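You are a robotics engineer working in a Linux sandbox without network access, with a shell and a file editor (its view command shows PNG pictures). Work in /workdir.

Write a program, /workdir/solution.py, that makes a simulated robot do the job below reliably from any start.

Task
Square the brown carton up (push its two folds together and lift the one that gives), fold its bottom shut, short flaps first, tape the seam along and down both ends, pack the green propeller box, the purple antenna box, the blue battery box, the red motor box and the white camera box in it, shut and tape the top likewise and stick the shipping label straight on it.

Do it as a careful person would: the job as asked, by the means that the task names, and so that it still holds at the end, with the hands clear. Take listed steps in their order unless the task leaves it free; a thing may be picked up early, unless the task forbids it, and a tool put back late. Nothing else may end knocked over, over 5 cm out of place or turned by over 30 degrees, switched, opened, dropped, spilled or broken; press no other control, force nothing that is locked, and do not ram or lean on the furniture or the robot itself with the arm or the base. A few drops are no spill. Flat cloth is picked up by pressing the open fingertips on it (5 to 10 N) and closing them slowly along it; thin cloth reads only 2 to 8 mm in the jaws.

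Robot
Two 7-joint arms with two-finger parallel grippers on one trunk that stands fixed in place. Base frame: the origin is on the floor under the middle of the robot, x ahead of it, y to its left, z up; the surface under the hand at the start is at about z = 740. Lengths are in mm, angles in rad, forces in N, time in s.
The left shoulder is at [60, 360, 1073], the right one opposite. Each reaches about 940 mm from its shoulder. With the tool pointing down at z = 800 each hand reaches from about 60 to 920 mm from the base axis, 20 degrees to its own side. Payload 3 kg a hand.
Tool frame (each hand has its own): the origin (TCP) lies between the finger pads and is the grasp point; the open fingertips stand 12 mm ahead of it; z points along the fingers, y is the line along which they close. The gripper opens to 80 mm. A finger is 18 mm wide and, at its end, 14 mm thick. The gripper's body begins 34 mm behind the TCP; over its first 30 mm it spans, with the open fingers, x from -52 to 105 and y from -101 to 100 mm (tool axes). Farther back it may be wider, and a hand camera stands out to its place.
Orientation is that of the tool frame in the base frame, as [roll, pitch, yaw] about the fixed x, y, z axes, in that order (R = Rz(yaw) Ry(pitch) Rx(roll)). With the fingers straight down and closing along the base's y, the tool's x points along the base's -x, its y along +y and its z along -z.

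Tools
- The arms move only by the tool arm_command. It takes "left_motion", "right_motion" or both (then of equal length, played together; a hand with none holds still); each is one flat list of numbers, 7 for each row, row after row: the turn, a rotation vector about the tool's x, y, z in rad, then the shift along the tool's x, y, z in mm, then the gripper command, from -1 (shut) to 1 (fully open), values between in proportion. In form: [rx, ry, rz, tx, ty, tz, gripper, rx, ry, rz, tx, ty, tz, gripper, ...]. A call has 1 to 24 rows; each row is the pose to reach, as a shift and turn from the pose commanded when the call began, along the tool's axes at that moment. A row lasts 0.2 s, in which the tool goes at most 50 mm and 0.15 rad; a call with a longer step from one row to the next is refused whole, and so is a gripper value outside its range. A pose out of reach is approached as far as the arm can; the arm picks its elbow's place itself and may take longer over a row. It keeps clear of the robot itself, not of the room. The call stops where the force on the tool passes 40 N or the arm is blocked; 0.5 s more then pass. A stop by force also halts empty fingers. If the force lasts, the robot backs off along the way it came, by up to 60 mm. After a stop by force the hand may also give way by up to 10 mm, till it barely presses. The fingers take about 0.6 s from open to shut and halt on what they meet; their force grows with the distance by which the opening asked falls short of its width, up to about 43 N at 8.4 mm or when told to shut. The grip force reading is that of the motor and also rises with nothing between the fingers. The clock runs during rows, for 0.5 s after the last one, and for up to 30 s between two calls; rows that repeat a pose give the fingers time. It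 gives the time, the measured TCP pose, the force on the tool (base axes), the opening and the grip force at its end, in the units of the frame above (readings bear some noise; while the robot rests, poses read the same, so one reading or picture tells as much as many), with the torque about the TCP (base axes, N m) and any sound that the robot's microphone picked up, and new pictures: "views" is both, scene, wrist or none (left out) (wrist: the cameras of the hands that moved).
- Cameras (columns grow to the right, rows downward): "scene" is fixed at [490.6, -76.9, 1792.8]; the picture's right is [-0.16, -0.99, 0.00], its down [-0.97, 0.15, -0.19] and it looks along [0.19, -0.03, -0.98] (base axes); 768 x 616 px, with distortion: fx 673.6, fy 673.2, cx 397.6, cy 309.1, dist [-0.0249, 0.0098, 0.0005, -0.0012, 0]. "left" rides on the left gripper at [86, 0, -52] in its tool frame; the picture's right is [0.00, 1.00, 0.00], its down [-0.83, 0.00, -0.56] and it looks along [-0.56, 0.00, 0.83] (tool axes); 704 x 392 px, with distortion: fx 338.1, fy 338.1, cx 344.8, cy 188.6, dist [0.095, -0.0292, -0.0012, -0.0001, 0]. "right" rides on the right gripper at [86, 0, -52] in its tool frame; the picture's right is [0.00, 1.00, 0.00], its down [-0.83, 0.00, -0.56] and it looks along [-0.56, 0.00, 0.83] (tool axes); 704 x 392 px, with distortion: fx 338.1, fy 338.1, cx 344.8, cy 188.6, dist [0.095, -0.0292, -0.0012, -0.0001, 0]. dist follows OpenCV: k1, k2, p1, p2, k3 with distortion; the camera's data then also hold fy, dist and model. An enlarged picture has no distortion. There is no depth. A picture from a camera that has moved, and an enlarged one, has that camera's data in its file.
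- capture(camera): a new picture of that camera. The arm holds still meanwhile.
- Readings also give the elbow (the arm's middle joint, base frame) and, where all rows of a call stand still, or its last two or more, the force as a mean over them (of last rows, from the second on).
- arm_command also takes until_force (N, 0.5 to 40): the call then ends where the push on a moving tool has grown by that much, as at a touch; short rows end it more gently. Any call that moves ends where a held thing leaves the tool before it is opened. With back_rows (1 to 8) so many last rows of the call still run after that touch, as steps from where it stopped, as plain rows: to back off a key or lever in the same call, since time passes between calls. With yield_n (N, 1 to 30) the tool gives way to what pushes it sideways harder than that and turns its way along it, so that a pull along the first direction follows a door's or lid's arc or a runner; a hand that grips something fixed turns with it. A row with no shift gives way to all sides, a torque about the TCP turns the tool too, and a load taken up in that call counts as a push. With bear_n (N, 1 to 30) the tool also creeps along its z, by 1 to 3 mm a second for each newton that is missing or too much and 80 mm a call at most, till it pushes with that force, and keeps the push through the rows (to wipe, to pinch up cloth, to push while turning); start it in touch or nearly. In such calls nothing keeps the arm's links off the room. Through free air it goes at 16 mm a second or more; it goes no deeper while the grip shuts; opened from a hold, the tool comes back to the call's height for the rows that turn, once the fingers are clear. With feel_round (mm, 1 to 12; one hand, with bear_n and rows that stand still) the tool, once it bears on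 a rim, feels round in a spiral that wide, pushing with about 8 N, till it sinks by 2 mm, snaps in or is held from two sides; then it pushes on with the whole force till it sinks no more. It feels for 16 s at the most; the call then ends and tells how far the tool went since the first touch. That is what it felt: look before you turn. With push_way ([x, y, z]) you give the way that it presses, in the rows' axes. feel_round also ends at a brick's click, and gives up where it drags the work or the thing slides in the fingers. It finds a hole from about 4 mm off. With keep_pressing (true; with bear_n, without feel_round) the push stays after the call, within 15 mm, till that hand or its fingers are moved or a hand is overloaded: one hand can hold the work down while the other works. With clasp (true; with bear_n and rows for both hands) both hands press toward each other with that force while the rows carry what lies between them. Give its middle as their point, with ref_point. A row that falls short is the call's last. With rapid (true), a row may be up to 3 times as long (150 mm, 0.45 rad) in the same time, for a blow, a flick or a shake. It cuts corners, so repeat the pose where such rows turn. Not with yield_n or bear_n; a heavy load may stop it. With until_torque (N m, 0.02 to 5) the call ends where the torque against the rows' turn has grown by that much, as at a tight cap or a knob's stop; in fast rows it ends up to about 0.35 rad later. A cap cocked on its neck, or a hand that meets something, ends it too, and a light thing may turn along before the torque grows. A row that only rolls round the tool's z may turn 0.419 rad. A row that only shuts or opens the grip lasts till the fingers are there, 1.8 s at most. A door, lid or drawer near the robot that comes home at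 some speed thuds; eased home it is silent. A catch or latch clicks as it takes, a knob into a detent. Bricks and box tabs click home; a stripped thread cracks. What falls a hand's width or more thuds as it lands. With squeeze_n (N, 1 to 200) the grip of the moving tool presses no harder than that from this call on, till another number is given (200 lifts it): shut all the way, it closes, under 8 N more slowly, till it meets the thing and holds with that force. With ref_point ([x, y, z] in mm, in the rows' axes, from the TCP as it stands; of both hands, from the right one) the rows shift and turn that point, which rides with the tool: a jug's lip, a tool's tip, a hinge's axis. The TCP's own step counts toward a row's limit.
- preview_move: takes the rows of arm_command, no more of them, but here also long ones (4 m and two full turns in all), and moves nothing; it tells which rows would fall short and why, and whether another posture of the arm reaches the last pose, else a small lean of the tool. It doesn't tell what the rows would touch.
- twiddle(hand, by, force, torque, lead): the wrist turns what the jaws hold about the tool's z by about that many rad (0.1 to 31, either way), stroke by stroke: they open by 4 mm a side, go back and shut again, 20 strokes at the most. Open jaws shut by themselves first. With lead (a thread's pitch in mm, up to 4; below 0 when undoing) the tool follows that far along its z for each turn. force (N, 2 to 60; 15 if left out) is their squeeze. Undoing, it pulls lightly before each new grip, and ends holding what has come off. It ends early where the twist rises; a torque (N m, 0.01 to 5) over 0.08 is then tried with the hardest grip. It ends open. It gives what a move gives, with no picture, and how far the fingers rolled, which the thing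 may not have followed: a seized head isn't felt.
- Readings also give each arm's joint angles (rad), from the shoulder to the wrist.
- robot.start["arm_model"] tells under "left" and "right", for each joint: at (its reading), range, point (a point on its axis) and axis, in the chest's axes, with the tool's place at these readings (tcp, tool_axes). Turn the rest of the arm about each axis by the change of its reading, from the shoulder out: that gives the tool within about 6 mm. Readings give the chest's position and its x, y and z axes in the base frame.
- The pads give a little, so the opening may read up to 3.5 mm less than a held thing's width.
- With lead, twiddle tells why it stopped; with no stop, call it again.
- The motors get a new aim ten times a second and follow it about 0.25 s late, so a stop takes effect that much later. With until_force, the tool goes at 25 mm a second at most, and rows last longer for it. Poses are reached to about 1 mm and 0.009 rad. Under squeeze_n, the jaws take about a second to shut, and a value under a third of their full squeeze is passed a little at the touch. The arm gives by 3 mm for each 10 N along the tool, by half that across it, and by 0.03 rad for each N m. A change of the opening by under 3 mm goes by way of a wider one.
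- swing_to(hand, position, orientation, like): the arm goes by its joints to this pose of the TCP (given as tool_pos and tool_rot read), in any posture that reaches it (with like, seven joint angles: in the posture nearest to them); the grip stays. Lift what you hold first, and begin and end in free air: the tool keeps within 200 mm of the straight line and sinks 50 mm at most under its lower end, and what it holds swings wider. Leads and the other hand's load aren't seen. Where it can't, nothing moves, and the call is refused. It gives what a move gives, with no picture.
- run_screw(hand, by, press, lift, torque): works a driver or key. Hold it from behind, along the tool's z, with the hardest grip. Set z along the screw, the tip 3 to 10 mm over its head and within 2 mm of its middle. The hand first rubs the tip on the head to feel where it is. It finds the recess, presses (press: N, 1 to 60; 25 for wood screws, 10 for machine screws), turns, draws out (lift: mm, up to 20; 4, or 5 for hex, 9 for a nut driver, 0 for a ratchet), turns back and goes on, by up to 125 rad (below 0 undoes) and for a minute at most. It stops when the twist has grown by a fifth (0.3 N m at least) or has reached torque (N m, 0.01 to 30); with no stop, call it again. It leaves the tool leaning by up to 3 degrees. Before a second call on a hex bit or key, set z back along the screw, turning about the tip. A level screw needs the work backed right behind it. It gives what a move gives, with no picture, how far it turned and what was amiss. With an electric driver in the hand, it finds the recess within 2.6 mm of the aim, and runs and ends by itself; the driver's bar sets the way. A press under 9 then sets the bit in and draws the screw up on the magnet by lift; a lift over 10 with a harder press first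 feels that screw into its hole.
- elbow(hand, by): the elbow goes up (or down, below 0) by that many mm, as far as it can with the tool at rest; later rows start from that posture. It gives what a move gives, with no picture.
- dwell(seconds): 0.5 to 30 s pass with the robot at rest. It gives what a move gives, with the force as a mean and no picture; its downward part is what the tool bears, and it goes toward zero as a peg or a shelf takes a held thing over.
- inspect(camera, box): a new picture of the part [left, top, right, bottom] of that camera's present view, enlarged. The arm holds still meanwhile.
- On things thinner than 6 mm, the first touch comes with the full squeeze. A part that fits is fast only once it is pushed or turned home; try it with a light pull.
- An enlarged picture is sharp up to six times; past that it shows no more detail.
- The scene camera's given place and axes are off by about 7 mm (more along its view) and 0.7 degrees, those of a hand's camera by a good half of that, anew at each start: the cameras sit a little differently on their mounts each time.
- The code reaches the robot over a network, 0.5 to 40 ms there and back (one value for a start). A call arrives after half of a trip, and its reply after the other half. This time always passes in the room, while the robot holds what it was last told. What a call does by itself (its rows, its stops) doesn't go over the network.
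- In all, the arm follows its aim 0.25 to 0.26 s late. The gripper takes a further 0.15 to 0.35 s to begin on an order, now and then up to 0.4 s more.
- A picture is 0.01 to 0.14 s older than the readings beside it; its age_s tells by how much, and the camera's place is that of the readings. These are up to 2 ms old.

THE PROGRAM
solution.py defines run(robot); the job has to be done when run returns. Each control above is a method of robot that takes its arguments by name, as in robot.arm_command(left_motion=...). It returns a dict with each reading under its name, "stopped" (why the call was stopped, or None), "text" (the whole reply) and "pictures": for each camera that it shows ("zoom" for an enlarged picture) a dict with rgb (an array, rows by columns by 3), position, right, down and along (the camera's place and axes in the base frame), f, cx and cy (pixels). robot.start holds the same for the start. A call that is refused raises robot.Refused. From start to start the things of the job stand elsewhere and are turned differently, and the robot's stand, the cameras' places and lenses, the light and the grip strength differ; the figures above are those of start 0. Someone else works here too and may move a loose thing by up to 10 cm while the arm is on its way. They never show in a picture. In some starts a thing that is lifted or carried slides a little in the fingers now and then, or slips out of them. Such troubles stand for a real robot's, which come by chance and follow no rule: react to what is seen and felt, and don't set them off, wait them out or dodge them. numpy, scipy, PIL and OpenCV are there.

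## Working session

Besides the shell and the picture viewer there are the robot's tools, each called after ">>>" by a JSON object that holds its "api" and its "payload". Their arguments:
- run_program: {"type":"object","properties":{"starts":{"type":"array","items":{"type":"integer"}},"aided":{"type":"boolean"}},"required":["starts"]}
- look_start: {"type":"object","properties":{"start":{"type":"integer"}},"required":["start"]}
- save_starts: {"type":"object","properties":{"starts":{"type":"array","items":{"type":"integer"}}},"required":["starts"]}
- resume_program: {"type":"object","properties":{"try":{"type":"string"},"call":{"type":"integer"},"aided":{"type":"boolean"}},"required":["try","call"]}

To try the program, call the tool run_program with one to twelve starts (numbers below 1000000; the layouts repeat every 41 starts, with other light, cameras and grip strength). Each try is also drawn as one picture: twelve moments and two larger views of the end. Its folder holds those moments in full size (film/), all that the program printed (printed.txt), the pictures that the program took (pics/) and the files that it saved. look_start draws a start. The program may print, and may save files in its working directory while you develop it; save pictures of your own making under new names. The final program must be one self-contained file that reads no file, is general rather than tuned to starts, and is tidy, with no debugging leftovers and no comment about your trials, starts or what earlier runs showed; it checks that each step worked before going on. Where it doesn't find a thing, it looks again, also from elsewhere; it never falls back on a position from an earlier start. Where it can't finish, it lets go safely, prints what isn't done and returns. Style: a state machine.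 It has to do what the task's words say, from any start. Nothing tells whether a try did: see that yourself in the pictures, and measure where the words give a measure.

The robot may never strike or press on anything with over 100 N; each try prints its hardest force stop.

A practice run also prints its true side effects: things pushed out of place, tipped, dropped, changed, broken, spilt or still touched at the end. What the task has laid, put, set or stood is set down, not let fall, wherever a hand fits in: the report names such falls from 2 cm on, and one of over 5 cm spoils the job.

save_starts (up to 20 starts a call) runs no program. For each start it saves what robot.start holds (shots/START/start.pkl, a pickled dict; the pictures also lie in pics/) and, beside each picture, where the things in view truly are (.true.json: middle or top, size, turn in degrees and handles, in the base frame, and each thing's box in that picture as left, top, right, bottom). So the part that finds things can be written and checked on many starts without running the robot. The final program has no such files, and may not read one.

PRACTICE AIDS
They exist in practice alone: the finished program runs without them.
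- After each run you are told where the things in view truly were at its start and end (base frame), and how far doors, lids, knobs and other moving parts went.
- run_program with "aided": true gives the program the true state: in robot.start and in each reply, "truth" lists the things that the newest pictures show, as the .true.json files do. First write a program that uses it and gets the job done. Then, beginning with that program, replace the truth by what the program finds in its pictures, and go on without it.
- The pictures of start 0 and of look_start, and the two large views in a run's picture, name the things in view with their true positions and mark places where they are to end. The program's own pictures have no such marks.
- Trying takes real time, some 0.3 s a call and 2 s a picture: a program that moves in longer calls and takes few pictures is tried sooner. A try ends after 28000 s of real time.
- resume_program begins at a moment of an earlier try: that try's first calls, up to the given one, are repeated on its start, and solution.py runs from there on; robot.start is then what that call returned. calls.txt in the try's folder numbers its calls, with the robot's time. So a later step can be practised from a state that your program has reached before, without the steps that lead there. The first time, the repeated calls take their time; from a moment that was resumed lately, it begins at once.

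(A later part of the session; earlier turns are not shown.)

```bash
cd /workdir && wc -l src/* && cat src/10_geometry.py src/20_shapes.py
```

```text
   139 src/10_geometry.py
   118 src/20_shapes.py
   522 src/30_vision.py
   327 src/40_paths.py
   182 src/50_arms.py
   192 src/60_planning.py
   652 src/70_job.py
  2132 total
"""Erect a flat carton, tape its bottom, pack five boxes, tape its top and label it.

Lengths are in mm, angles in degrees and forces in N, in the robot's base frame.
The file has five parts: geometry, shapes of the things, vision, arms, and the job's state machine.
"""
import functools
import itertools
import math
from collections import Counter, namedtuple

import cv2
import numpy as np
from scipy.spatial.transform import Rotation

# ---------------------------------------------------------------- geometry

X, Y, Z = np.eye(3)
TABLE = 740.0
HANDS = ('left', 'right')
SIDE = {'left': 1, 'right': -1}


def unit(v):
    v = np.asarray(v, float)
    return v / np.linalg.norm(v, axis=-1, keepdims=True)


def rot(axis, degrees):
    """The matrix of a turn about a unit axis."""
    x, y, z = axis
    c, s = math.cos(math.radians(degrees)), math.sin(math.radians(degrees))
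    k = 1 - c
    return np.array([[c + x * x * k, x * y * k - z * s, x * z * k + y * s],
                     [x * y * k + z * s, c + y * y * k, y * z * k - x * s],
                     [x * z * k - y * s, y * z * k + x * s, c + z * z * k]])


def wrap(angle, period=360):
    return (angle + period / 2) % period - period / 2


def at_height(point, z):
    return np.array([point[0], point[1], z], float)


class Place(namedtuple('Place', 'x y yaw')):
    """A place and heading on the table. Calling it maps local x, y and the height z to the base frame."""

    @property
    def axes(self):
        cos, sin = math.cos(math.radians(self.yaw)), math.sin(math.radians(self.yaw))
        return np.array([[cos, -sin, 0], [sin, cos, 0], [0, 0, 1]])

    @property
    def xy(self):
        return np.array([self.x, self.y])

    def __call__(self, x=0.0, y=0.0, z=0.0):
        return self.all(np.array([x, y, z], float))

    def all(self, points):
        return points @ self.axes.T + [self.x, self.y, 0]

    def local(self, point):
        return (np.asarray(point) - self()) @ self.axes

    def moved(self, x=0.0, y=0.0, turn=0.0):
        return Place(*self(x, y)[:2], self.yaw + turn)

    def toward(self, other, share):
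        return Place(*(np.array(self) + (np.array(other) - self) * share))

    def gap(self, other):
        return float(np.linalg.norm(self.xy - other.xy))


class Block:
    """A cuboid, given by its centre, half sizes and axes."""

    def __init__(self, centre, half, axes=np.eye(3), colour=None):
        self.centre, self.half = np.asarray(centre, float), np.asarray(half, float)
        self.axes, self.colour = axes, colour

    @classmethod
    def spanning(cls, xs, ys, zs, colour=None):
        ends = np.sort(np.array([xs, ys, zs], float))
        return cls(ends.mean(1), (ends[:, 1] - ends[:, 0]) / 2, colour=colour)

    def carried(self, origin, axes):
        return Block(origin + axes @ self.centre, self.half, axes @ self.axes, self.colour)

    def grown(self, by):
        return Block(self.centre, np.maximum(self.half + by, 0.1), self.axes, self.colour)

    def corners(self):
        return self.centre + (CORNERS * self.half) @ self.axes.T

    def edges(self):
        return self.corners()[EDGES]

    def distance(self, points):
        """Signed distance of points from the surface."""
        out = np.abs((points - self.centre) @ self.axes) - self.half
        return np.linalg.norm(np.maximum(out, 0), axis=-1) + np.minimum(out.max(-1), 0)

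    def blocks_sight(self, eye, points, reach=1.0):
        """Whether the lines from the eye to the points pass through, within that share of their length."""
        start, way = (eye - self.centre) @ self.axes, (points - eye) @ self.axes
        way = np.where(np.abs(way) < 1e-9, 1e-9, way)
        a, b = (-self.half - start) / way, (self.half - start) / way
        enter, leave = np.minimum(a, b).max(-1), np.maximum(a, b).min(-1)
        return (enter < leave) & (enter < reach) & (leave > 0)


CORNERS = np.array(list(itertools.product((-1, 1), repeat=3)))
EDGES = np.array([(i, i | bit) for i in range(8) for bit in (1, 2, 4) if not i & bit])


def sample_lines(lines, spacing):
    """Points along line segments, as (segment number, share of its length)."""
    counts = np.round(np.linalg.norm(lines[:, 1] - lines[:, 0], axis=1) / spacing).astype(int)
    which = np.repeat(np.arange(len(lines)), counts)
    share = (np.arange(len(which)) - np.repeat(np.cumsum(counts) - counts, counts) + 0.5) / counts[which]
    return which, share


def points_on(lines, which, share):
    return lines[which, 0] + (lines[which, 1] - lines[which, 0]) * share[:, None]


def outline(corners):
    corners = np.asarray(corners, float)
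    return list(zip(corners, np.roll(corners, -1, 0)))


def circle(x, y, z, radius, count=20):
    turn = np.linspace(0, 2 * np.pi, count, endpoint=False)
    return np.column_stack([x + radius * np.cos(turn), y + radius * np.sin(turn), np.full(count, z)])


# ---------------------------------------------------------------- shapes of the things

CARD = 3.6                      # thickness of the card
HALF_LONG, HALF_SHORT = 106.8, 76.8     # from the carton's middle to the middle of a wall
FLAP = 75.0
LONG_HINGE, SHORT_HINGE = 50.5, 46.9    # from half the walls' height to the flaps' hinges
SHUT = (90, 90, 90, 90)         # the angles of flaps that lie flat
MIDDLE = {'inverted': TABLE + 126.2, 'upright': TABLE + 52.2}    # half the walls' height
BOXES = {'green': (104, 36, 24), 'purple': (88, 28, 26), 'blue': (72, 38, 32),
         'red': (44, 44, 34), 'white': (40, 40, 32)}
LABEL_HEIGHT = TABLE + 75
GUN_HEIGHT = TABLE + 29


class Shape:
    """What a thing looks like about its place: solid blocks, further edges and spots of known colour."""

    def __init__(self, blocks=(), lines=(), spots=(), hull=None, spacing=8):
        self.blocks, self.spots, self.spacing = list(blocks), list(spots), spacing
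        self.lines = np.concatenate([b.edges() for b in blocks] + [np.reshape(lines, (-1, 2, 3))])
        self.hull = self.blocks if hull is None else hull


def box_shape(colour, size):
    length, width, height = size
    return Shape([Block([0, 0, TABLE + height / 2], [length / 2, width / 2, height / 2], colour=colour)], spacing=4)


def flat_shape():
    """The folded carton: the short panel lies on top at +y, the long one at -y."""
    low, high = TABLE + 7.5, TABLE + 12
    lines = [([-125.5, -180, high], [125.5, -180, high]), ([-122, 180, low], [122, 180, low])]
    for s in (-1, 1):
        lines += [([s * 125.5, -180, high], [s * 125.5, 28, high]), ([s * 122, 32, high - 2], [s * 122, 180, low])]
        lines += [([s * 52, y, high - 1], [s * 122, y, high - 1]) for y in (28, 28, 32, 32)]
    inside = [(x, y, high) for x in (-105, 0, 105) for y in (-160, -60, 80, 160)]
    return Shape(lines=lines, spots=[('brown', np.array(inside, float))],
                 hull=[Block.spanning((-126, 126), (-183, 183), (TABLE, high + 1))])


def carton_shape(attitude, flaps=(0, 0, 0, 0), skew=0.0):
    """The opened carton, its long walls along x when it stands and along y when it lies.

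    The upper flaps at -x, +x, -y and +y, the first four blocks, are bent inward by the given angles.
    """
    lean = rot(Z, -skew)
    sides = [(X * s * HALF_LONG, lean @ rot(Z, 90 - 90 * s), 73, SHORT_HINGE) for s in (-1, 1)]
    sides += [(lean @ Y * s * HALF_SHORT, rot(Z, 90 * s), 105, LONG_HINGE) for s in (-1, 1)]
    below = 0 if attitude == 'upright' else FLAP
    blocks = []
    for (centre, axes, half, hinge), angle in zip(sides, flaps):
        bent = rot(Y, -angle)
        blocks.append(Block(Z * hinge + bent @ Z * FLAP / 2, (CARD / 2, half, FLAP / 2), bent).carried(centre, axes))
    for centre, axes, half, hinge in sides:
        blocks.append(Block(centre - Z * below / 2, (CARD / 2, half + 2, hinge + below / 2), axes))
    if attitude == 'lying':
        middle = TABLE + CARD / 2 + HALF_SHORT * np.cos(np.radians(skew))
        return Shape([b.carried(Z * middle, np.column_stack([Y, Z, X])) for b in blocks], spacing=10)
    return Shape([b.carried(Z * MIDDLE[attitude], np.eye(3)) for b in blocks], spacing=10)


def gun_shape():
    """The tape gun on its side, nose along +x."""
    top = TABLE + 54
    handle = Block.spanning((-152, -25), (-28.6, -6.6), (GUN_HEIGHT - 13, GUN_HEIGHT + 13), 'red')
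    lines = outline(circle(36, 8, top, 54)) + outline(circle(36, 8, top, 37)) + outline(circle(142, -51, top, 12, 10))
    spots = [('red', circle(36, 8, top, 27, 12)), ('orange', circle(36, 8, top, 46, 12))]
    hull = [handle, Block.spanning((-50, 154), (-64, -15), (TABLE, top + 4)),
            Block.spanning((-18, 90), (-15, 62), (TABLE, top + 4))]
    return Shape([handle], lines, spots, hull, spacing=6)


def feeder_shape():
    """The label on its feeder, the free end at -x."""
    body = Block.spanning((-18, 88), (-58, 58), (TABLE, LABEL_HEIGHT - 1.5))
    label = Block.spanning((-50, 50), (-31, 31), (LABEL_HEIGHT - 0.2, LABEL_HEIGHT), 'white')
    beside = [(x, y, LABEL_HEIGHT) for x, y in ((0, 45), (0, -45), (40, 45), (40, -45), (70, 35), (70, 0), (70, -35))]
    return Shape([body, label], spots=[('dark', np.array(beside))], spacing=6,
                 hull=[Block.spanning((-27, 91), (-60, 60), (TABLE, LABEL_HEIGHT)), label])


def label_shape(z):
    return Shape([Block([0, 0, z], [50, 31, .1], colour='white')], spacing=5)


def board_shape():
    """The instruction board, its foot along y at x = 0."""
    axes = rot(Y, 28)
    face = Block(Z * TABLE + axes @ [1, 0, 148], (1, 210, 148), axes, 'white')
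    return Shape([face], spacing=12, hull=[face.grown(2), Block.spanning((100, 193), (-210, 210), (TABLE, TABLE + 200))])


def shirts_shape():
    pile = Block.spanning((-122, 122), (-108, 108), (TABLE, TABLE + 62), 'orange')
    return Shape([pile], spacing=15, hull=[pile.grown(6)])


def pads_shape(opening):
    """Edges of the dark finger pads, in the tool's frame."""
    lines = []
    for s in (-1, 1):
        face, back = s * (opening / 2 + 2), s * (opening / 2 + 9.2)
        lines += [([9.2, back, 9.3], [9.2, back, -4.3]), ([9.2, back - s * .3, -4.3], [-9.2, back - s * .3, -4.3]),
                  ([9.2, face, 10], [9.2, back - s, 10]), ([-9.2, face, -4.3], [-9.2, back, -4.3])]
    return np.array(lines, float)


def finger_blocks(opening):
    """The fingers, a little enlarged, in the tool's frame."""
    blocks = []
    for s in (-1, 1):
        face = opening / 2
        blocks += [Block.spanning((-11, 11), (s * (face - 2), s * (face + 16)), (-8, 13)),
                   Block.spanning((-12, 12), (s * (face + 4), s * (face + 22)), (-14, -2)),
                   Block.spanning((-12, 12), (s * (face + 6), s * (face + 29)), (-36, -9))]
    return blocks
```

```bash
cd /workdir && cat src/40_paths.py
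```

```text
# ---------------------------------------------------------------- hand poses and paths

DOWN = np.diag([-1.0, 1.0, -1.0])       # fingers down, closing along y, the camera toward -x
SHOULDERS = {hand: np.array([60, 360 * SIDE[hand], 1073]) for hand in HANDS}
CAMERA = np.array([86, 0, -52.0])       # in the tool's frame
GAZE = unit([-.45, 0, .89])             # the middle of the picture's part above the fingers
HIGH = TABLE + 370                      # clear of everything on the table
LOW_WAY = TABLE + 300                   # the same, unless the carton stands on its open flaps
GUN_GRIP = np.array([-40, -17.6, 0])    # in the gun's frame
GUN_TILT = 18.0                         # of the hand on the gun: the handle then rests against it and cannot droop
ROLLER = np.array([142, -51, 0])
ROLLER_RADIUS = 12.0
FAR_WALL = HALF_LONG + CARD / 2 + ROLLER_RADIUS     # the roller's x on an end wall
FAR_LEAN, NEAR_LEAN = -11.0, -66.0      # of the gun at the end walls: even a weak grip then bears the roller's push
CUTTING_LEAN = -29.0                    # brings the blade to the near wall
WALL_TAPE = 50.0                        # how far down the end walls the tape goes
STAND_OFFSET = 42.0                     # of the clasp from the lying carton's middle, upward
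FLIP_OFFSET = 21.0                      # of the clasp from half the walls' height, toward the top


class Pose(namedtuple('Pose', 'point axes opening', defaults=[None])):
    """A pose of a tool; an opening of None leaves the fingers as they are."""

    def shifted(self, by):
        return self._replace(point=self.point + by)

    def back(self, by):
        return self.shifted(-by * self.axes[:, 2])

    def raised(self, z):
        return self._replace(point=at_height(self.point, max(z, self.point[2])))

    def righted(self, degrees):
        """Turned so that the fingers point more downward; level fingers turn by the whole angle."""
        turn = Rotation.from_rotvec(np.cross(Z, self.axes[:, 2]) * np.radians(degrees))
        return self._replace(axes=turn.as_matrix() @ self.axes)

    def opened(self, opening):
        return self._replace(opening=opening)

    def within(self, place):
        return Pose(place.all(self.point), place.axes @ self.axes, self.opening)

    def carried(self, old, new):
        """The same pose relative to a thing that went from one place to another."""
        return Pose(old.local(self.point), old.axes.T @ self.axes, self.opening).within(new)


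def fingertip(point, axes, opening=None, x=0.0, y=0.0):
    """The pose that brings the spot (x, y) of the fingertips' plane to a point."""
    return Pose(np.asarray(point, float) - axes @ [x, y, 12], axes, opening)


def downward(azimuth=0.0, pitch=0.0):
    return rot(Z, azimuth) @ rot(Y, pitch) @ DOWN


def sideways(hand, lean, twist=0.0):
    """The hand comes from its own side, leaning by this much from upright, the camera on top."""
    return rot(Y, twist) @ rot(X, -SIDE[hand] * lean) @ downward(90 * SIDE[hand])


def gaze(point, axes, distance):
    """The pose from which the hand's camera sees a point."""
    return Pose(point - axes @ (CAMERA + GAZE * distance), axes, 80)


def azimuth_of(axes):
    return np.degrees(np.arctan2(-axes[0, 1], axes[1, 1]))


def easy_posture(hand, pose):
    """The joint angles (rad) that reach a pose with the elbow about on top, and how strained they are."""
    s, z = SIDE[hand], pose.axes[:, 2]
    last = np.linspace(-3.35, 1.8, 52)
    out = -np.outer(np.cos(last), pose.axes[:, 0]) - s * np.outer(np.sin(last), pose.axes[:, 1])
    hinge = np.outer(np.cos(last), pose.axes[:, 1]) - s * np.outer(np.sin(last), pose.axes[:, 0])
    wrist = pose.back(207).point - 88 * out - SHOULDERS[hand]
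    span, level = np.linalg.norm(wrist, axis=1), np.hypot(wrist[:, 0], wrist[:, 1])
    dip = np.arccos(np.minimum((span ** 2 + 47600) / (786 * span), 1)) + .21 - np.arcsin(wrist[:, 2] / span)
    ahead = wrist * [1, 1, 0] / level[:, None]
    forearm = ahead * np.cos(dip)[:, None] - np.outer(np.sin(dip), Z)
    over = ahead * np.sin(dip)[:, None] + np.outer(np.cos(dip), Z)
    roll = -s * np.arctan2((hinge * over).sum(1), ahead[:, 0] * hinge[:, 1] - ahead[:, 1] * hinge[:, 0])
    bend = np.arctan2((forearm * out).sum(1), forearm @ z)
    strain = np.abs((forearm * hinge).sum(1)) + np.maximum(np.abs(roll) - 2.3, 0) + np.maximum(-.15 - bend, 0)
    strain += np.maximum(260 - span, 0) / 100 + np.maximum(span - 712, 0) / 20
    k = np.argmin(strain + .08 * np.abs(roll))
    return np.array([-s * np.arctan2(wrist[k, 1], wrist[k, 0]), .1, 0, 2.1, roll[k], bend[k], last[k]]), strain[k]


def wrist_turn(hand, joints):
    """The turn from the forearm to the tool."""
    return Rotation.from_euler('ZYZ', joints[4:] * [-SIDE[hand], 1, -SIDE[hand]])


def reach_left(hand, pose):
    """How much farther the arm could stretch."""
    x, y, z = (SHOULDERS[hand] - pose.back(207).point) @ pose.axes
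    return 715 - np.hypot(np.hypot(x, y) - 88, z)


def drawn_in(hand, pose):
    """The pose, shifted toward the shoulder as far as needed to reach it."""
    while reach_left(hand, pose) < 15:
        pose = pose.shifted(10 * unit(at_height(SHOULDERS[hand] - pose.point, 0)))
    return pose


def hand_balls(pose):
    """The hand and wrist as rows of centre and radius."""
    half = (80 if pose.opening is None else pose.opening) / 2
    balls = [(0, y, z, 22) for y in (-79, -52, -26, 0, 26, 52, 79) for z in (-56, -84)]
    balls += [(-34, 0, -60, 20), (50, 0, -72, 18), (91, 0, -62, 24), (0, 0, -132, 50), (0, 0, -215, 95)]
    for s in (-1, 1):
        balls += [(0, s * (half + 7), 4, 8), (0, s * (half + 13), -11, 11), (0, s * (half + 14), -26, 12)]
        balls += [(x, s * 93, -42, 9) for x in (-11, 11)]
    balls = np.array(balls, float)
    balls[:, :3] = pose.point + balls[:, :3] @ pose.axes.T
    return balls


def forearm_balls(hand, pose):
    """The forearm's broad end, which stands off from the tool's axis toward the shoulder."""
    point, z = pose.back(207).point, pose.axes[:, 2]
    hinge = unit(np.cross(z, SHOULDERS[hand] - point))
    return np.array([(*(point + 88 * np.cross(hinge, z) + along * hinge), 60) for along in (-85, 0, 85)])


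def block_balls(blocks, spacing=25):
    """Points on the edges of blocks, as balls without radius."""
    lines = np.concatenate([b.edges() for b in blocks])
    points = np.vstack([points_on(lines, *sample_lines(lines, spacing)), *(b.corners() for b in blocks)])
    return np.column_stack([points, np.zeros(len(points))])


def balls_along(poses):
    return np.vstack([hand_balls(pose) for pose in poses])


def balls_within(balls, place):
    return np.column_stack([place.all(balls[:, :3]), balls[:, 3]])


def clearance(balls, blocks):
    return min((np.min(b.distance(balls[:, :3]) - balls[:, 3]) for b in blocks), default=np.inf)


def fold_pose(hand, angle, lift, bite):
    """A hand at its fold of the flat carton, opened to an angle, in the flat carton's frame.

    With a lift of 0 the long panel lies on the table, with 1 the two folds are level.
    """
    opened = np.radians(angle)
    rise = lift * np.arctan2(150 * np.sin(opened), 210 + 150 * np.cos(opened))
    hinge = np.array([0, -30, TABLE + np.interp(angle, [10, 60], [4.0, 6.6])])
    left = hinge + 210 * np.array([0, np.cos(rise), np.sin(rise)])
    right = hinge + 150 * np.array([0, -np.cos(opened - rise), np.sin(opened - rise)])
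    inward = unit(right - left) * bite
    if hand == 'left':
        lean = np.clip(angle - np.degrees(rise) - 15, 8, np.interp(lift, [.3, 1], [35, 75]))
        return fingertip(left + inward, rot(X, -lean) @ downward(-90), 50, -9)
    return fingertip(right - inward, rot(X, np.interp(angle, [10, 60], [8, 30])) @ downward(90), 50, -9)


def squaring_path(hand):
    """Push the folds together, lift the one that gives, go on past square and come back."""
    stages = [(angle, np.clip((angle - 15) / 30, 0, 1)) for angle in (2, 2, 5, 8, 11, *range(15, 136, 5))]
    stages += [(angle, 1) for angle in range(130, 109, -5)] + [(105, .8), (105, .6), (102, .4), (100, .3), (96, .2)]
    return [fold_pose(hand, angle, lift, np.interp(angle, [8, 25, 40], [9, 2, 0])) for angle, lift in stages]


def clasp_pose(hand, half, z, twist, lean=68):
    """A hand with both fingertips on a wall that is half a width from the middle."""
    return fingertip([0, SIDE[hand] * (half + 9 * abs(np.cos(np.radians(lean)))), z], sideways(hand, lean, twist), 60)


def flip_pose(hand, half, z, twist):
    return clasp_pose(hand, half, z, twist, np.interp(abs(twist), [0, 180], [68, 122]))


def short_flap_pose(hand, attitude, inward, up, roll=15):
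    """One finger at a short flap, inward and up from its hinge. The left hand has the flap at +x."""
    s = SIDE[hand]
    axes = rot(Y, roll * s) @ (downward(-90) if attitude == 'inverted' else downward(-90 * s, -12))
    point = [s * (HALF_LONG - inward), 0, MIDDLE[attitude] + SHORT_HINGE + up]
    return fingertip(point, axes, 80, y=-40 * s * np.sign(axes[0, 1]))


def short_flap_path(hand, attitude):
    """Fold a short flap in. The empty carton's flaps are bent far past flat, so that they stay down."""
    stages = [(-38, 115, 5), (-38, 48, 5), (-25, 48, 8), (0, 44), (20, 32), (29, 15), (29, 0), (29, -9)]
    if attitude == 'inverted':
        stages += [(29, -15), (24, -30, 10), (18, -32, 7), (14, -32, 5), (10, -32, 3.5), (6, -32, 2),
                   *[(2, -32, 0)] * 4, (20, -25, 10), (29, -10)]
    return [short_flap_pose(hand, attitude, *stage) for stage in stages + [(29, 20), (20, 60, 10), (0, 115, 5)]]


def holding_path():
    """The left hand's fingers take the two short top flaps down, one after the other.

    The gap between these flaps is as wide as the open fingers, so the hand first leans to the one at +x.
    """
    stages = [(70, 110, 15), (70, 62, 15), (66, 52, 15), (52, 38, 15), (43, 28, 15), (45, 18, 11), (54, 1, 0)]
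    return [fingertip([x, 45, MIDDLE['upright'] + SHORT_HINGE + up], rot(Y, tilt) @ downward(-90, -10), 80, y=54)
            for x, up, tilt in stages]


def long_flap_pose(hand, attitude, angle, radius, off=0.0, x=82.0, inside=False):
    """The fingertips on the long flap at the hand's side, which is bent inward by an angle."""
    s = SIDE[hand]
    bent = rot(X, s * angle)
    normal = bent @ Y * (-s if inside else s)
    axes = downward(-90 * s, -22) if inside else sideways(hand, 65)
    hinge = np.array([x, s * HALF_SHORT, MIDDLE[attitude] + LONG_HINGE])
    point = hinge + bent @ Z * radius + normal * (CARD / 2 + 9 * abs(axes[:, 0] @ normal) + off)
    return fingertip(point, axes, 40 if inside else 6)


def spreading_path(hand):
    """Bend a long top flap far outward from the inside, so that it stays out of the hand's way."""
    stages = [(0, 150, 20), (0, 100, 20), (0, 68, 20)]
    stages += [(-angle, np.interp(angle, [0, 45, 90], [68, 62, 54])) for angle in range(0, 151, 10)]
    stages += [(-angle, 54) for angle in range(135, 50, -15)] + [(-40, 150)]
    return [long_flap_pose(hand, 'upright', *stage, x=0, inside=True) for stage in stages]


def closing_path(hand, attitude, angle, x=82.0):
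    """Come behind a long flap that stands at an angle, and bend it flat."""
    if angle < -25:
        stages = [(-60, 160), (angle - 25, 105), (angle - 33, 60)]
    else:
        stages = [(0, 130, 60), (0, 45, 40), (min(angle, 45), 45, 18)]
    bends = np.linspace(max(stages[-1][0], -100), 90, int(90 - stages[-1][0]) // 10 + 1)
    stages += [(bend, np.interp(bend, [0, 50], [62 if angle < -25 else 45, 45])) for bend in bends] + [(90, 45, -2)]
    return [long_flap_pose(hand, attitude, *stage, x=x) for stage in stages]


def top_of(attitude):
    return MIDDLE[attitude] + LONG_HINGE + CARD / 2


def catching_pose(attitude, angle, off=0.0, up=0.0):
    """The left hand bends its long flap with one finger, leaning away from the right arm."""
    point = np.array([-80, HALF_SHORT, MIDDLE[attitude] + LONG_HINGE + up]) + rot(X, angle) @ [0, CARD / 2 + off, 39]
    return fingertip(point, rot(X, -18) @ DOWN, 80, y=40)


def straddle_pose(attitude):
    """The left hand presses a finger on each long flap."""
    return fingertip([-80, 0, top_of(attitude) - 6], downward(0, -8), 80)


def steady_pose(attitude, up, out=0.0):
    """The left hand holds the carton down beside the seam."""
    return fingertip([10, 55 + out, top_of(attitude) + up], sideways('left', 65), 50, -9)


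def gun_pose(x, z, lean, y=0.0):
    """The right hand with the gun's roller at this place; the handle leans toward +x by the angle."""
    gun = rot(Y, lean) @ np.column_stack([-Z, X, -Y])
    return Pose(np.array([x, y, z]) + gun @ (GUN_GRIP - ROLLER), gun @ downward(0, -GUN_TILT))


def gun_balls(pose):
    """The gun in the hand."""
    balls = np.array([(36, 8, 0, 56), (142, -51, 0, 20), (95, -40, 0, 28), (-90, -17.6, 0, 18), (-140, -17.6, 0, 18)])
    balls[:, :3] = pose.point + (balls[:, :3] - GUN_GRIP) @ downward(0, -GUN_TILT) @ pose.axes.T
    return balls


def label_pinch_pose():
    """The left hand's jaws over and under the label's free end, in the feeder's frame."""
    return fingertip([-35, 0, LABEL_HEIGHT], rot(Y, -55) @ downward(-90), 34)


def label_laying_pose(x, up, opening=None):
    return fingertip([x, 38, top_of('upright') + up], rot(Y, -42) @ downward(-90), opening)


def work_poses():
    """The poses that bound the work round the carton's spot, in its frame: by hand, and with the gun."""
    poses = {}
    for hand in HANDS:
        poses[hand] = [flip_pose(hand, half, MIDDLE['upright'] + FLIP_OFFSET, 0) for half in (75, 110)]
        poses[hand] += spreading_path(hand)[12:19:3] + closing_path(hand, 'upright', -75)[:5]
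        poses[hand] += short_flap_path(hand, 'upright')[:3]
        poses[hand] += [clasp_pose(hand, half, MIDDLE['inverted'], 45).shifted(STAND_OFFSET * X) for half in (105, 140)]
    taping = [gun_pose(x, top_of(attitude) + up, lean) for attitude in MIDDLE for x, up, lean in (
        (FAR_WALL + 14, -WALL_TAPE, FAR_LEAN), (FAR_WALL + 14, 20, -10), (99, 24, 0),
        (-FAR_WALL - 12, -12, NEAR_LEAN), (-FAR_WALL - 4, -WALL_TAPE, NEAR_LEAN))]
    return poses, taping


def within_reach(hand, pose):
    """Whether an arm can come down to a pose without strain."""
    poses = pose, pose.back(70), drawn_in(hand, pose.back(70).raised(LOW_WAY))
    return all(reach_left(hand, pose) > 12 and easy_posture(hand, pose)[1] < .15 for pose in poses)


def grasps(hand, place, size, pitches, rolls, at_end=False):
    """Ways to take a box, each with a measure of its awkwardness.

    At its end, a box is held by the top edge and hangs low once the hand is upright.
    """
    for quarter, pitch, roll in itertools.product(range(4), pitches, rolls):
        along, across = size[:2] if quarter % 2 == 0 else size[1::-1]
        if across > 50:
            continue
        turned = place.moved(turn=90 * quarter)
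        axes = turned.axes @ rot(X, roll) @ downward(0, pitch)
        if at_end:
            pose = Pose(turned(along / 2, 0, TABLE + size[2]) + axes @ [4, 0, 1], axes, across + 24)
        else:
            pose = Pose(turned(z=TABLE + size[2] - 1), axes, across + 24)
        if within_reach(hand, pose):
            yield pose, abs(pitch) / 6 + abs(roll) + abs(wrap(turned.yaw + 90 * SIDE[hand])) / 60


def presses(hand, place, size):
    """Ways to set an edge of the shut fingers on a box, each with a measure of its awkwardness."""
    ends = (0, 16 - size[0] / 2, size[0] / 2 - 16)
    for x, azimuth, pitch in itertools.product(ends, range(-180, 180, 30), (-20, 20, -32, 32, 45)):
        pose = fingertip(place(x, 0, TABLE + size[2]), downward(azimuth, pitch), 4, -9 * np.sign(pitch))
        if within_reach(hand, pose):
            yield pose, abs(x) / 2 + abs(pitch) / 6 + abs(wrap(azimuth + 90 * SIDE[hand])) / 60
```

```bash
cd /workdir && cat src/50_arms.py src/60_planning.py
```

```text
# ---------------------------------------------------------------- arms

REST = {hand: Pose(np.array([500, -50 + 530 * SIDE[hand], HIGH]), downward(-60 * SIDE[hand]), 80) for hand in HANDS}


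class Trouble(Exception):
    """A step did not go as it should."""


class OutOfReach(Trouble):
    """An arm could not follow its path."""


class Arms:
    """Moves the hands along poses given in the base frame."""

    def __init__(self, robot):
        self.robot, self.reply = robot, robot.start
        self.aim = {hand: self.pose(hand) for hand in HANDS}

    def pose(self, hand):
        axes = Rotation.from_euler('xyz', self.reply[hand + '_tool_rot']).as_matrix()
        return Pose(np.array(self.reply[hand + '_tool_pos'], float), axes, self.opening(hand))

    def opening(self, hand):
        return self.reply[hand + '_opening']

    def force(self, hand):
        return np.array(self.reply.get(hand + '_mean force', self.reply[hand + '_contact_force']))

    def _resume_from_reading(self, hand):
        self.aim[hand] = self.pose(hand).opened(self.aim[hand].opening)

    def _rows(self, paths, step, turn):
        """Cut the paths into rows. Paths with equally many poses keep in step."""
        legs = {}
        for hand, path in paths.items():
            legs[hand], last = [], self.aim[hand]
            for pose in path:
                pose = pose.opened(last.opening) if pose.opening is None else pose
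                way = Rotation.from_matrix(last.axes.T @ pose.axes).as_rotvec()
                count = max(np.linalg.norm(pose.point - last.point) / step, np.degrees(np.linalg.norm(way)) / turn, 1)
                legs[hand].append((last, pose, way, math.ceil(count)))
                last = pose
        in_step = len({len(path) for path in paths.values()}) == 1
        rows = {hand: [] for hand in paths}
        for hand in paths:
            for k, (last, pose, way, count) in enumerate(legs[hand]):
                count = max(other[k][3] for other in legs.values()) if in_step else count
                for share in np.arange(1, count + 1) / count:
                    rows[hand].append(Pose(last.point + (pose.point - last.point) * share,
                                           last.axes @ Rotation.from_rotvec(way * share).as_matrix(), pose.opening))
        length = max((len(r) for r in rows.values()), default=0)
        return {hand: r + r[-1:] * (length - len(r)) for hand, r in rows.items()}, length

    def move(self, paths, step=48, turn=8.4, loaded=False, **options):
        """Follow a path of poses with each given hand. Tells whether a force that was asked for ended it.

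        In free air the move also makes up for the arm's present error; a loaded move keeps the arm's tension.
        """
        if not loaded:
            for hand in paths:
                self._resume_from_reading(hand)
        rows, length = self._rows(paths, step, turn)
        for first in range(0, length, 24):
            motions = {}
            for hand in paths:
                start, numbers = self.aim[hand], []
                for row in rows[hand][first:first + 24]:
                    numbers += [*Rotation.from_matrix(start.axes.T @ row.axes).as_rotvec(),
                                *(row.point - start.point) @ start.axes, np.clip(row.opening / 40 - 1, -1, 1)]
                    self.aim[hand] = row
                motions[hand + '_motion'] = [float(n) for n in numbers]
            self.reply = self.robot.arm_command(**motions, **options)
            stopped = self.reply['stopped']
            shorts = {hand: np.linalg.norm(self.pose(hand).point - self.aim[hand].point) for hand in paths}
            gave_way = stopped or 'bear_n' in options
            for hand, short in shorts.items():
                if gave_way or short > (7 if f'{hand} hand out of reach' in self.reply['text'] else 25):
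                    self._resume_from_reading(hand)
            if max(shorts.values()) > 25 and not gave_way:
                raise OutOfReach(f'the {max(shorts, key=shorts.get)} hand fell {max(shorts.values()):.0f} mm short')
            if stopped and 'as was asked' in stopped:
                return True
            if stopped:
                raise Trouble(stopped)
        return False

    def go(self, hand, *path, **options):
        return self.move({hand: path}, **options)

    def both(self, path_of, place, **options):
        """Move both hands along the paths that a function gives for each, in a place's frame."""
        return self.move({hand: [pose.within(place) for pose in path_of(hand)] for hand in HANDS}, **options)

    def touch(self, hand, pose, force, **options):
        return self.go(hand, pose, until_force=force, step=3, loaded=True, **options)

    def bear(self, hand, path, way, force, **options):
        """Follow a path while pressing along a way with a force."""
        push_way = [float(n) for n in way @ self.pose(hand).axes]
        self.go(hand, *path, bear_n=force, push_way=push_way, **options)

    def grip(self, hand, opening, **options):
        """Work the fingers where the hand is. Gives the opening that they reach."""
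        self.go(hand, *[self.aim[hand].opened(opening)] * 3, loaded=True, **options)
        return self.opening(hand)

    def rise(self, hands, height):
        """Lift hands to a height. If an arm cannot follow, they are set more upright on the way."""
        def paths(tilt):
            poses = {hand: self.pose(hand).opened(None) for hand in hands}
            return {hand: [drawn_in(hand, pose.righted(tilt).raised(height))] for hand, pose in poses.items()
                    if pose.point[2] < height - 15}

        try:
            self.move(paths(0))
        except OutOfReach:
            self.move(paths(35))

    def joints(self, hand):
        return np.array(self.reply[hand + '_joint angles'])

    def _turning_path(self, hand, pose):
        """A straight path to a pose, along which the wrist's joints turn evenly."""
        start, first, last = self.pose(hand), self.joints(hand), easy_posture(hand, pose)[0]
        forearms = [Rotation.from_matrix(p.axes) * wrist_turn(hand, q).inv() for p, q in ((start, first), (pose, last))]
        sway = (forearms[0].inv() * forearms[1]).as_rotvec()
        path = []
        for share in np.arange(1, 6) / 5:
            turn = forearms[0] * Rotation.from_rotvec(sway * share) * wrist_turn(hand, first + (last - first) * share)
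            path.append(Pose(start.point + (pose.point - start.point) * share, turn.as_matrix(), pose.opening))
        return path

    def _awkward(self, hand, wound):
        """Whether the arm is in a posture from which it may not follow: shoulder wound up or wrist turned over."""
        joints, easy = self.joints(hand), easy_posture(hand, self.pose(hand))[0]
        return abs(joints[2]) > wound or joints[5] < -.2 and abs(joints[4] - easy[4]) > 1.2

    def travel(self, poses, height=HIGH):
        """Bring hands to poses by way of a safe height. An arm that fares badly starts anew from the easy posture."""
        stuck = []
        for last_try in (False, True):
            self.rise(poses, height)
            for hand in poses:
                if hand in stuck or self._awkward(hand, 1.7):
                    self.swing(hand)
            try:
                self.move({hand: self._turning_path(hand, drawn_in(hand, pose.raised(height))) + [pose]
                           for hand, pose in poses.items()})
            except OutOfReach:
                if last_try:
                    raise
            stuck = [hand for hand, pose in poses.items()
                     if self._awkward(hand, 2.3) or np.linalg.norm(self.pose(hand).point - pose.point) > 25]
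            if not stuck:
                break
        for hand in poses:
            self._raise_elbow(hand)

    def _raise_elbow(self, hand):
        """An elbow that has sunk inward would be in the other arm's way."""
        inward = SIDE[hand] * unit(np.cross(self.pose(hand).back(207).point - SHOULDERS[hand], Z))
        if self.joints(hand)[1] > .3 and (self.reply[hand + '_elbow'] - SHOULDERS[hand]) @ inward > 60:
            self.reply = self.robot.elbow(hand=hand, by=150)

    def swing(self, hand):
        """Go by the joints into the easy posture, well out on the hand's own side, if there is a way."""
        for shift in ((0, 0, 50), (120, -100 * SIDE[hand], 120)):
            aside = REST[hand].shifted(shift)
            try:
                self.reply = self.robot.swing_to(
                    hand=hand, position=[float(n) for n in aside.point],
                    orientation=[float(n) for n in Rotation.from_matrix(aside.axes).as_euler('xyz')],
                    like=[float(n) for n in easy_posture(hand, aside)[0]])
            except self.robot.Refused:
                continue
            self._resume_from_reading(hand)
            if self.reply['stopped']:
                raise Trouble(self.reply['stopped'])
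            return

# ---------------------------------------------------------------- planning

WORK_POSES, TAPING_POSES = work_poses()
SPREAD = (0, 0, -75, -75)       # the top flaps during packing
# Per box: the pitch at which it is taken by its end (None: upright, in the middle), and the hand's x and y in the
# carton. The two long boxes go on the floor and the others on top of them, where the fingers can set them down.
PACKING = {'green': (24, 34, -26), 'purple': (28, 28, 26), 'blue': (None, 12, 26),
           'red': (None, 25, -24), 'white': (None, -25, -25)}
Move = namedtuple('Move', 'name hand lifted pose place')


class Table:
    """What stands where, and the places and grasps that follow from it."""

    def __init__(self):
        self.edge = None
        self.shapes = {'gun': gun_shape(), 'feeder': feeder_shape(), 'board': board_shape(), 'shirts': shirts_shape()}
        self.sizes = dict(BOXES)
        self.places = {}
        self.spot = None            # where the carton is worked on

    def shape(self, name):
        return self.shapes.get(name) or box_shape(name, self.sizes[name])

    def hull(self, name):
        return placed(self.shape(name).hull, self.places[name])

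    def blocks(self, without=()):
        return [block for name in self.places if name not in without for block in self.hull(name)]

    def fixtures(self, without=()):
        return self.blocks((*BOXES, *without))

    def loose_boxes(self):
        return [name for name in BOXES if name in self.places]

    def work_balls(self):
        """The room that the hands, the gun and the carton need, in the frame of the spot."""
        hands = balls_along(WORK_POSES['left'] + WORK_POSES['right'])
        turning = np.column_stack([circle(0, 0, TABLE + 5, 138, 30), np.zeros(30)])
        floor = np.array([(x, y, TABLE + 5, 20) for x in range(-100, 101, 40) for y in range(-70, 71, 35)])
        gun = np.vstack([balls_along(p.opened(22) for p in TAPING_POSES)] + [gun_balls(p) for p in TAPING_POSES])
        return np.vstack([hands, turning, floor]), gun

    def choose_spot(self):
        """The place for the carton with the most room and reach to spare."""
        hands, gun = self.work_balls()
        pinch = label_pinch_pose().within(self.places['feeder'])
        pinch = balls_along([pinch, pinch.back(50)])
        shut = [Block.spanning((-109, 109), (-79, 79), (TABLE, top_of('upright')))]
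        filling = [Pose(np.array([x, -26, TABLE + 72]), downward(180 * (x < 0))) for x in (-35, 35)]
        filling += short_flap_path('left', 'upright')[:2]
        clasp = flip_pose('left', HALF_SHORT, MIDDLE['upright'] + FLIP_OFFSET, 0)
        fixtures, but_gun = self.fixtures(), self.fixtures(['gun'])

        def spare(spot):
            reach = [reach_left('right', p.within(spot)) for p in TAPING_POSES + WORK_POSES['right'][-3:]]
            reach += [reach_left('left', p.within(spot)) for p in filling]
            rooms = [min(reach) - 5, 515 - max(reach), spot.x - 130 - self.edge]
            if min(rooms) > -10:
                rooms += [clearance(balls_within(hands, spot), fixtures), clearance(balls_within(gun, spot), but_gun),
                          clearance(pinch, placed(shut, spot)), 55 - 100 * easy_posture('left', clasp.within(spot))[1]]
            return -np.log(np.exp(-np.array(rooms) / 8).sum()) * 8 - 100 * (len(rooms) == 3) - spot.yaw / 5

        spots = itertools.product(range(490, 611, 12), range(-290, -30, 15), (20, 23, 26, 30))
        self.spot = max((Place(*spot) for spot in spots), key=spare)
        return spare(self.spot)

    def squaring_balls(self):
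        """The room needed to square the carton and to clasp it, in the flat carton's frame."""
        poses = [pose for hand in HANDS for pose in squaring_path(hand)[::4] + [fold_pose(hand, 2, 0, -12)]]
        poses += [clasp_pose(hand, half, TABLE + 120, -45).shifted(62 * Y) for hand in HANDS for half in (105, 140)]
        return np.vstack([balls_along(poses), block_balls(flat_shape().hull)])

    def choose_squaring_place(self):
        balls, fixtures = self.squaring_balls(), self.fixtures()

        def worth(place):
            room = min(clearance(balls_within(balls, place), fixtures), place.x - self.edge - 85, 25)
            return room - (place.gap(Place(max(self.spot.x - 60, 480), self.spot.y - 50, 0)) + 4 * abs(place.yaw)) / 15

        places = itertools.product(range(440, 581, 20), range(-350, -49, 15), (-16, -8, 0, 8, 16))
        return max((Place(*place) for place in places), key=worth)

    @staticmethod
    def sweep(route):
        rim = block_balls(flat_shape().hull, 20)
        rim = rim[rim[:, 2] > TABLE + 10]
        return np.vstack([balls_within(rim, a.toward(b, share)) for a, b in zip(route, route[1:])
                          for share in np.linspace(0, 1, 2 + int(a.gap(b) / 15 + abs(a.yaw - b.yaw) / 4))])

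    def choose_route(self, start, goal):
        """A way to slide the flat carton that touches no fixture and few boxes."""
        start = start._replace(yaw=goal.yaw + wrap(start.yaw - goal.yaw))
        fixtures = self.fixtures()

        def cost(route):
            balls = self.sweep(route)
            struck = sum(clearance(balls, self.hull(name)) < 8 for name in self.loose_boxes())
            length = sum(a.gap(b) for a, b in zip(route, route[1:]))
            return 20 * max(0, 8 - clearance(balls, fixtures)) + 10 * struck + length / 25

        routes = [[start, goal]]
        for x, y in itertools.product((-50, 0, 50), (-50, 0, 50, 100)):
            middle = Place(max(goal.x + x, self.edge + 75), goal.y + y, 0)
            routes.append([start, middle._replace(yaw=start.yaw), middle._replace(yaw=goal.yaw), goal])
        return min(routes, key=cost)

    @staticmethod
    def roomiest(hand, options, obstacles):
        """The best of some ways to take hold of a thing, or None if none is free."""
        best, most = None, -np.inf
        for pose, awkward in sorted(options, key=lambda option: option[1]):
            if 15 - awkward > most:
                balls = balls_along([pose, pose.back(30), pose.back(70), pose.shifted(40 * Z), pose.shifted(90 * Z)])
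                balls = np.vstack([balls, forearm_balls(hand, pose)])
                room = min(clearance(balls, obstacles), np.min(balls[:, 2] - balls[:, 3]) - TABLE, 15)
                if room > 4 and room - awkward > most:
                    best, most = pose, room - awkward
        return best

    def packing_grasp(self, name, place, carton):
        """The grasp with which a box can go straight into the carton, once those before it are packed."""
        pitch = PACKING[name][0]
        before = list(BOXES)[:list(BOXES).index(name) + 1]
        obstacles = self.blocks(before) + placed(carton_shape('upright', SPREAD).blocks, carton)
        options = grasps('left', place, self.sizes[name], [pitch or 0], (0, -8, 8), at_end=pitch is not None)
        return self.roomiest('left', options, obstacles)

    def lifting_grasp(self, hand, name, place, obstacles):
        options = grasps(hand, place, self.sizes[name], (0, 15, -15, 30, -30, 45, -45), (0, -8, 8, -15, 15, -20, 20))
        return self.roomiest(hand, options, obstacles)

    def rim(self, name, place):
        return block_balls(placed(self.shape(name).hull, place), 12)

    def lifts(self, hand, name, obstacles, good):
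        """Moves that lift a box to a good, free place."""
        here = self.places[name]
        grasp = self.lifting_grasp(hand, name, here, obstacles)
        if grasp is None:
            return
        places = [Place(x, y, here.yaw + azimuth - azimuth_of(grasp.axes)) for azimuth in (45, 0, -45, -90, -135, -180)
                  for x in np.arange(max(self.edge + 70, 330), self.edge + 420, 25)
                  for y in np.arange(self.spot.y + 125, self.places['shirts'].y + 130, 25)]
        for place in sorted(places, key=lambda p: p.gap(here) + abs(wrap(p.yaw - here.yaw)) / 2):
            pose = grasp.carried(here, place)
            if (within_reach(hand, pose) and clearance(self.rim(name, place), obstacles) > 45
                    and clearance(balls_along([pose, pose.back(50)]), obstacles) > 10 and good(place)):
                yield Move(name, hand, True, grasp, place)

    def drags(self, hand, name, obstacles, good):
        """Moves that draw a box along the table to a good place. The fingers press behind its middle, lest it tip."""
        here = self.places[name]
        least = min(clearance(self.rim(name, here), obstacles) - 1, 8)
        options = sorted(presses(hand, here, self.sizes[name]), key=lambda option: option[1])
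        poses = [pose for pose, _ in options if self.roomiest(hand, [(pose, 0)], obstacles)]
        for length, way in itertools.product((35, 60, 100, 150, 200) if poses else (), circle(0, 0, 0, 1, 16)):
            track = [Place(*(here() + way * d)[:2], here.yaw) for d in np.linspace(length, 0, length // 12)]
            if (track[0].x > self.edge + 60 and clearance(self.rim(name, track[0]), obstacles) > 12
                    and clearance(np.vstack([self.rim(name, p) for p in track]), obstacles) > least and good(track[0])):
                for pose in (pose.shifted(-behind * way) for behind in (10, 3) for pose in poses):
                    path = [pose.carried(here, place) for place in track]
                    if (within_reach(hand, path[0]) and self.roomiest(hand, [(pose, 0)], obstacles)
                            and clearance(balls_along(path[::2]), obstacles) > 4):
                        yield Move(name, hand, False, pose, track[0])

    def rearrangement(self, names, good, carton):
        """A move that brings one of some boxes to a good place.

        Failing that, it brings one to where the left hand can lift it, or else takes a neighbour away.
        """
        obstacles = {name: self.blocks([name]) + carton for name in self.loose_boxes()}

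        def liftable(name, place):
            return self.lifting_grasp('left', name, place, obstacles[name])

        def gap(place):
            return min(place.gap(self.places[name]) for name in names)

        def aside(name, place):
            return gap(place) > 190 and good(name, place)

        stuck = [name for name in names if not liftable(name, self.places[name])]
        neighbours = [name for name in obstacles if 0 < gap(self.places[name]) < 170]
        neighbours.sort(key=lambda name: gap(self.places[name]))
        for goal, chosen in ((good, names), (liftable, stuck), (aside, neighbours)):
            for means, hand, name in itertools.product((self.lifts, self.drags), HANDS, chosen):
                for move in means(hand, name, obstacles[name], functools.partial(goal, name)):
                    return move
        raise Trouble('found no way to move the box that is ' + ' or '.join(names))
```

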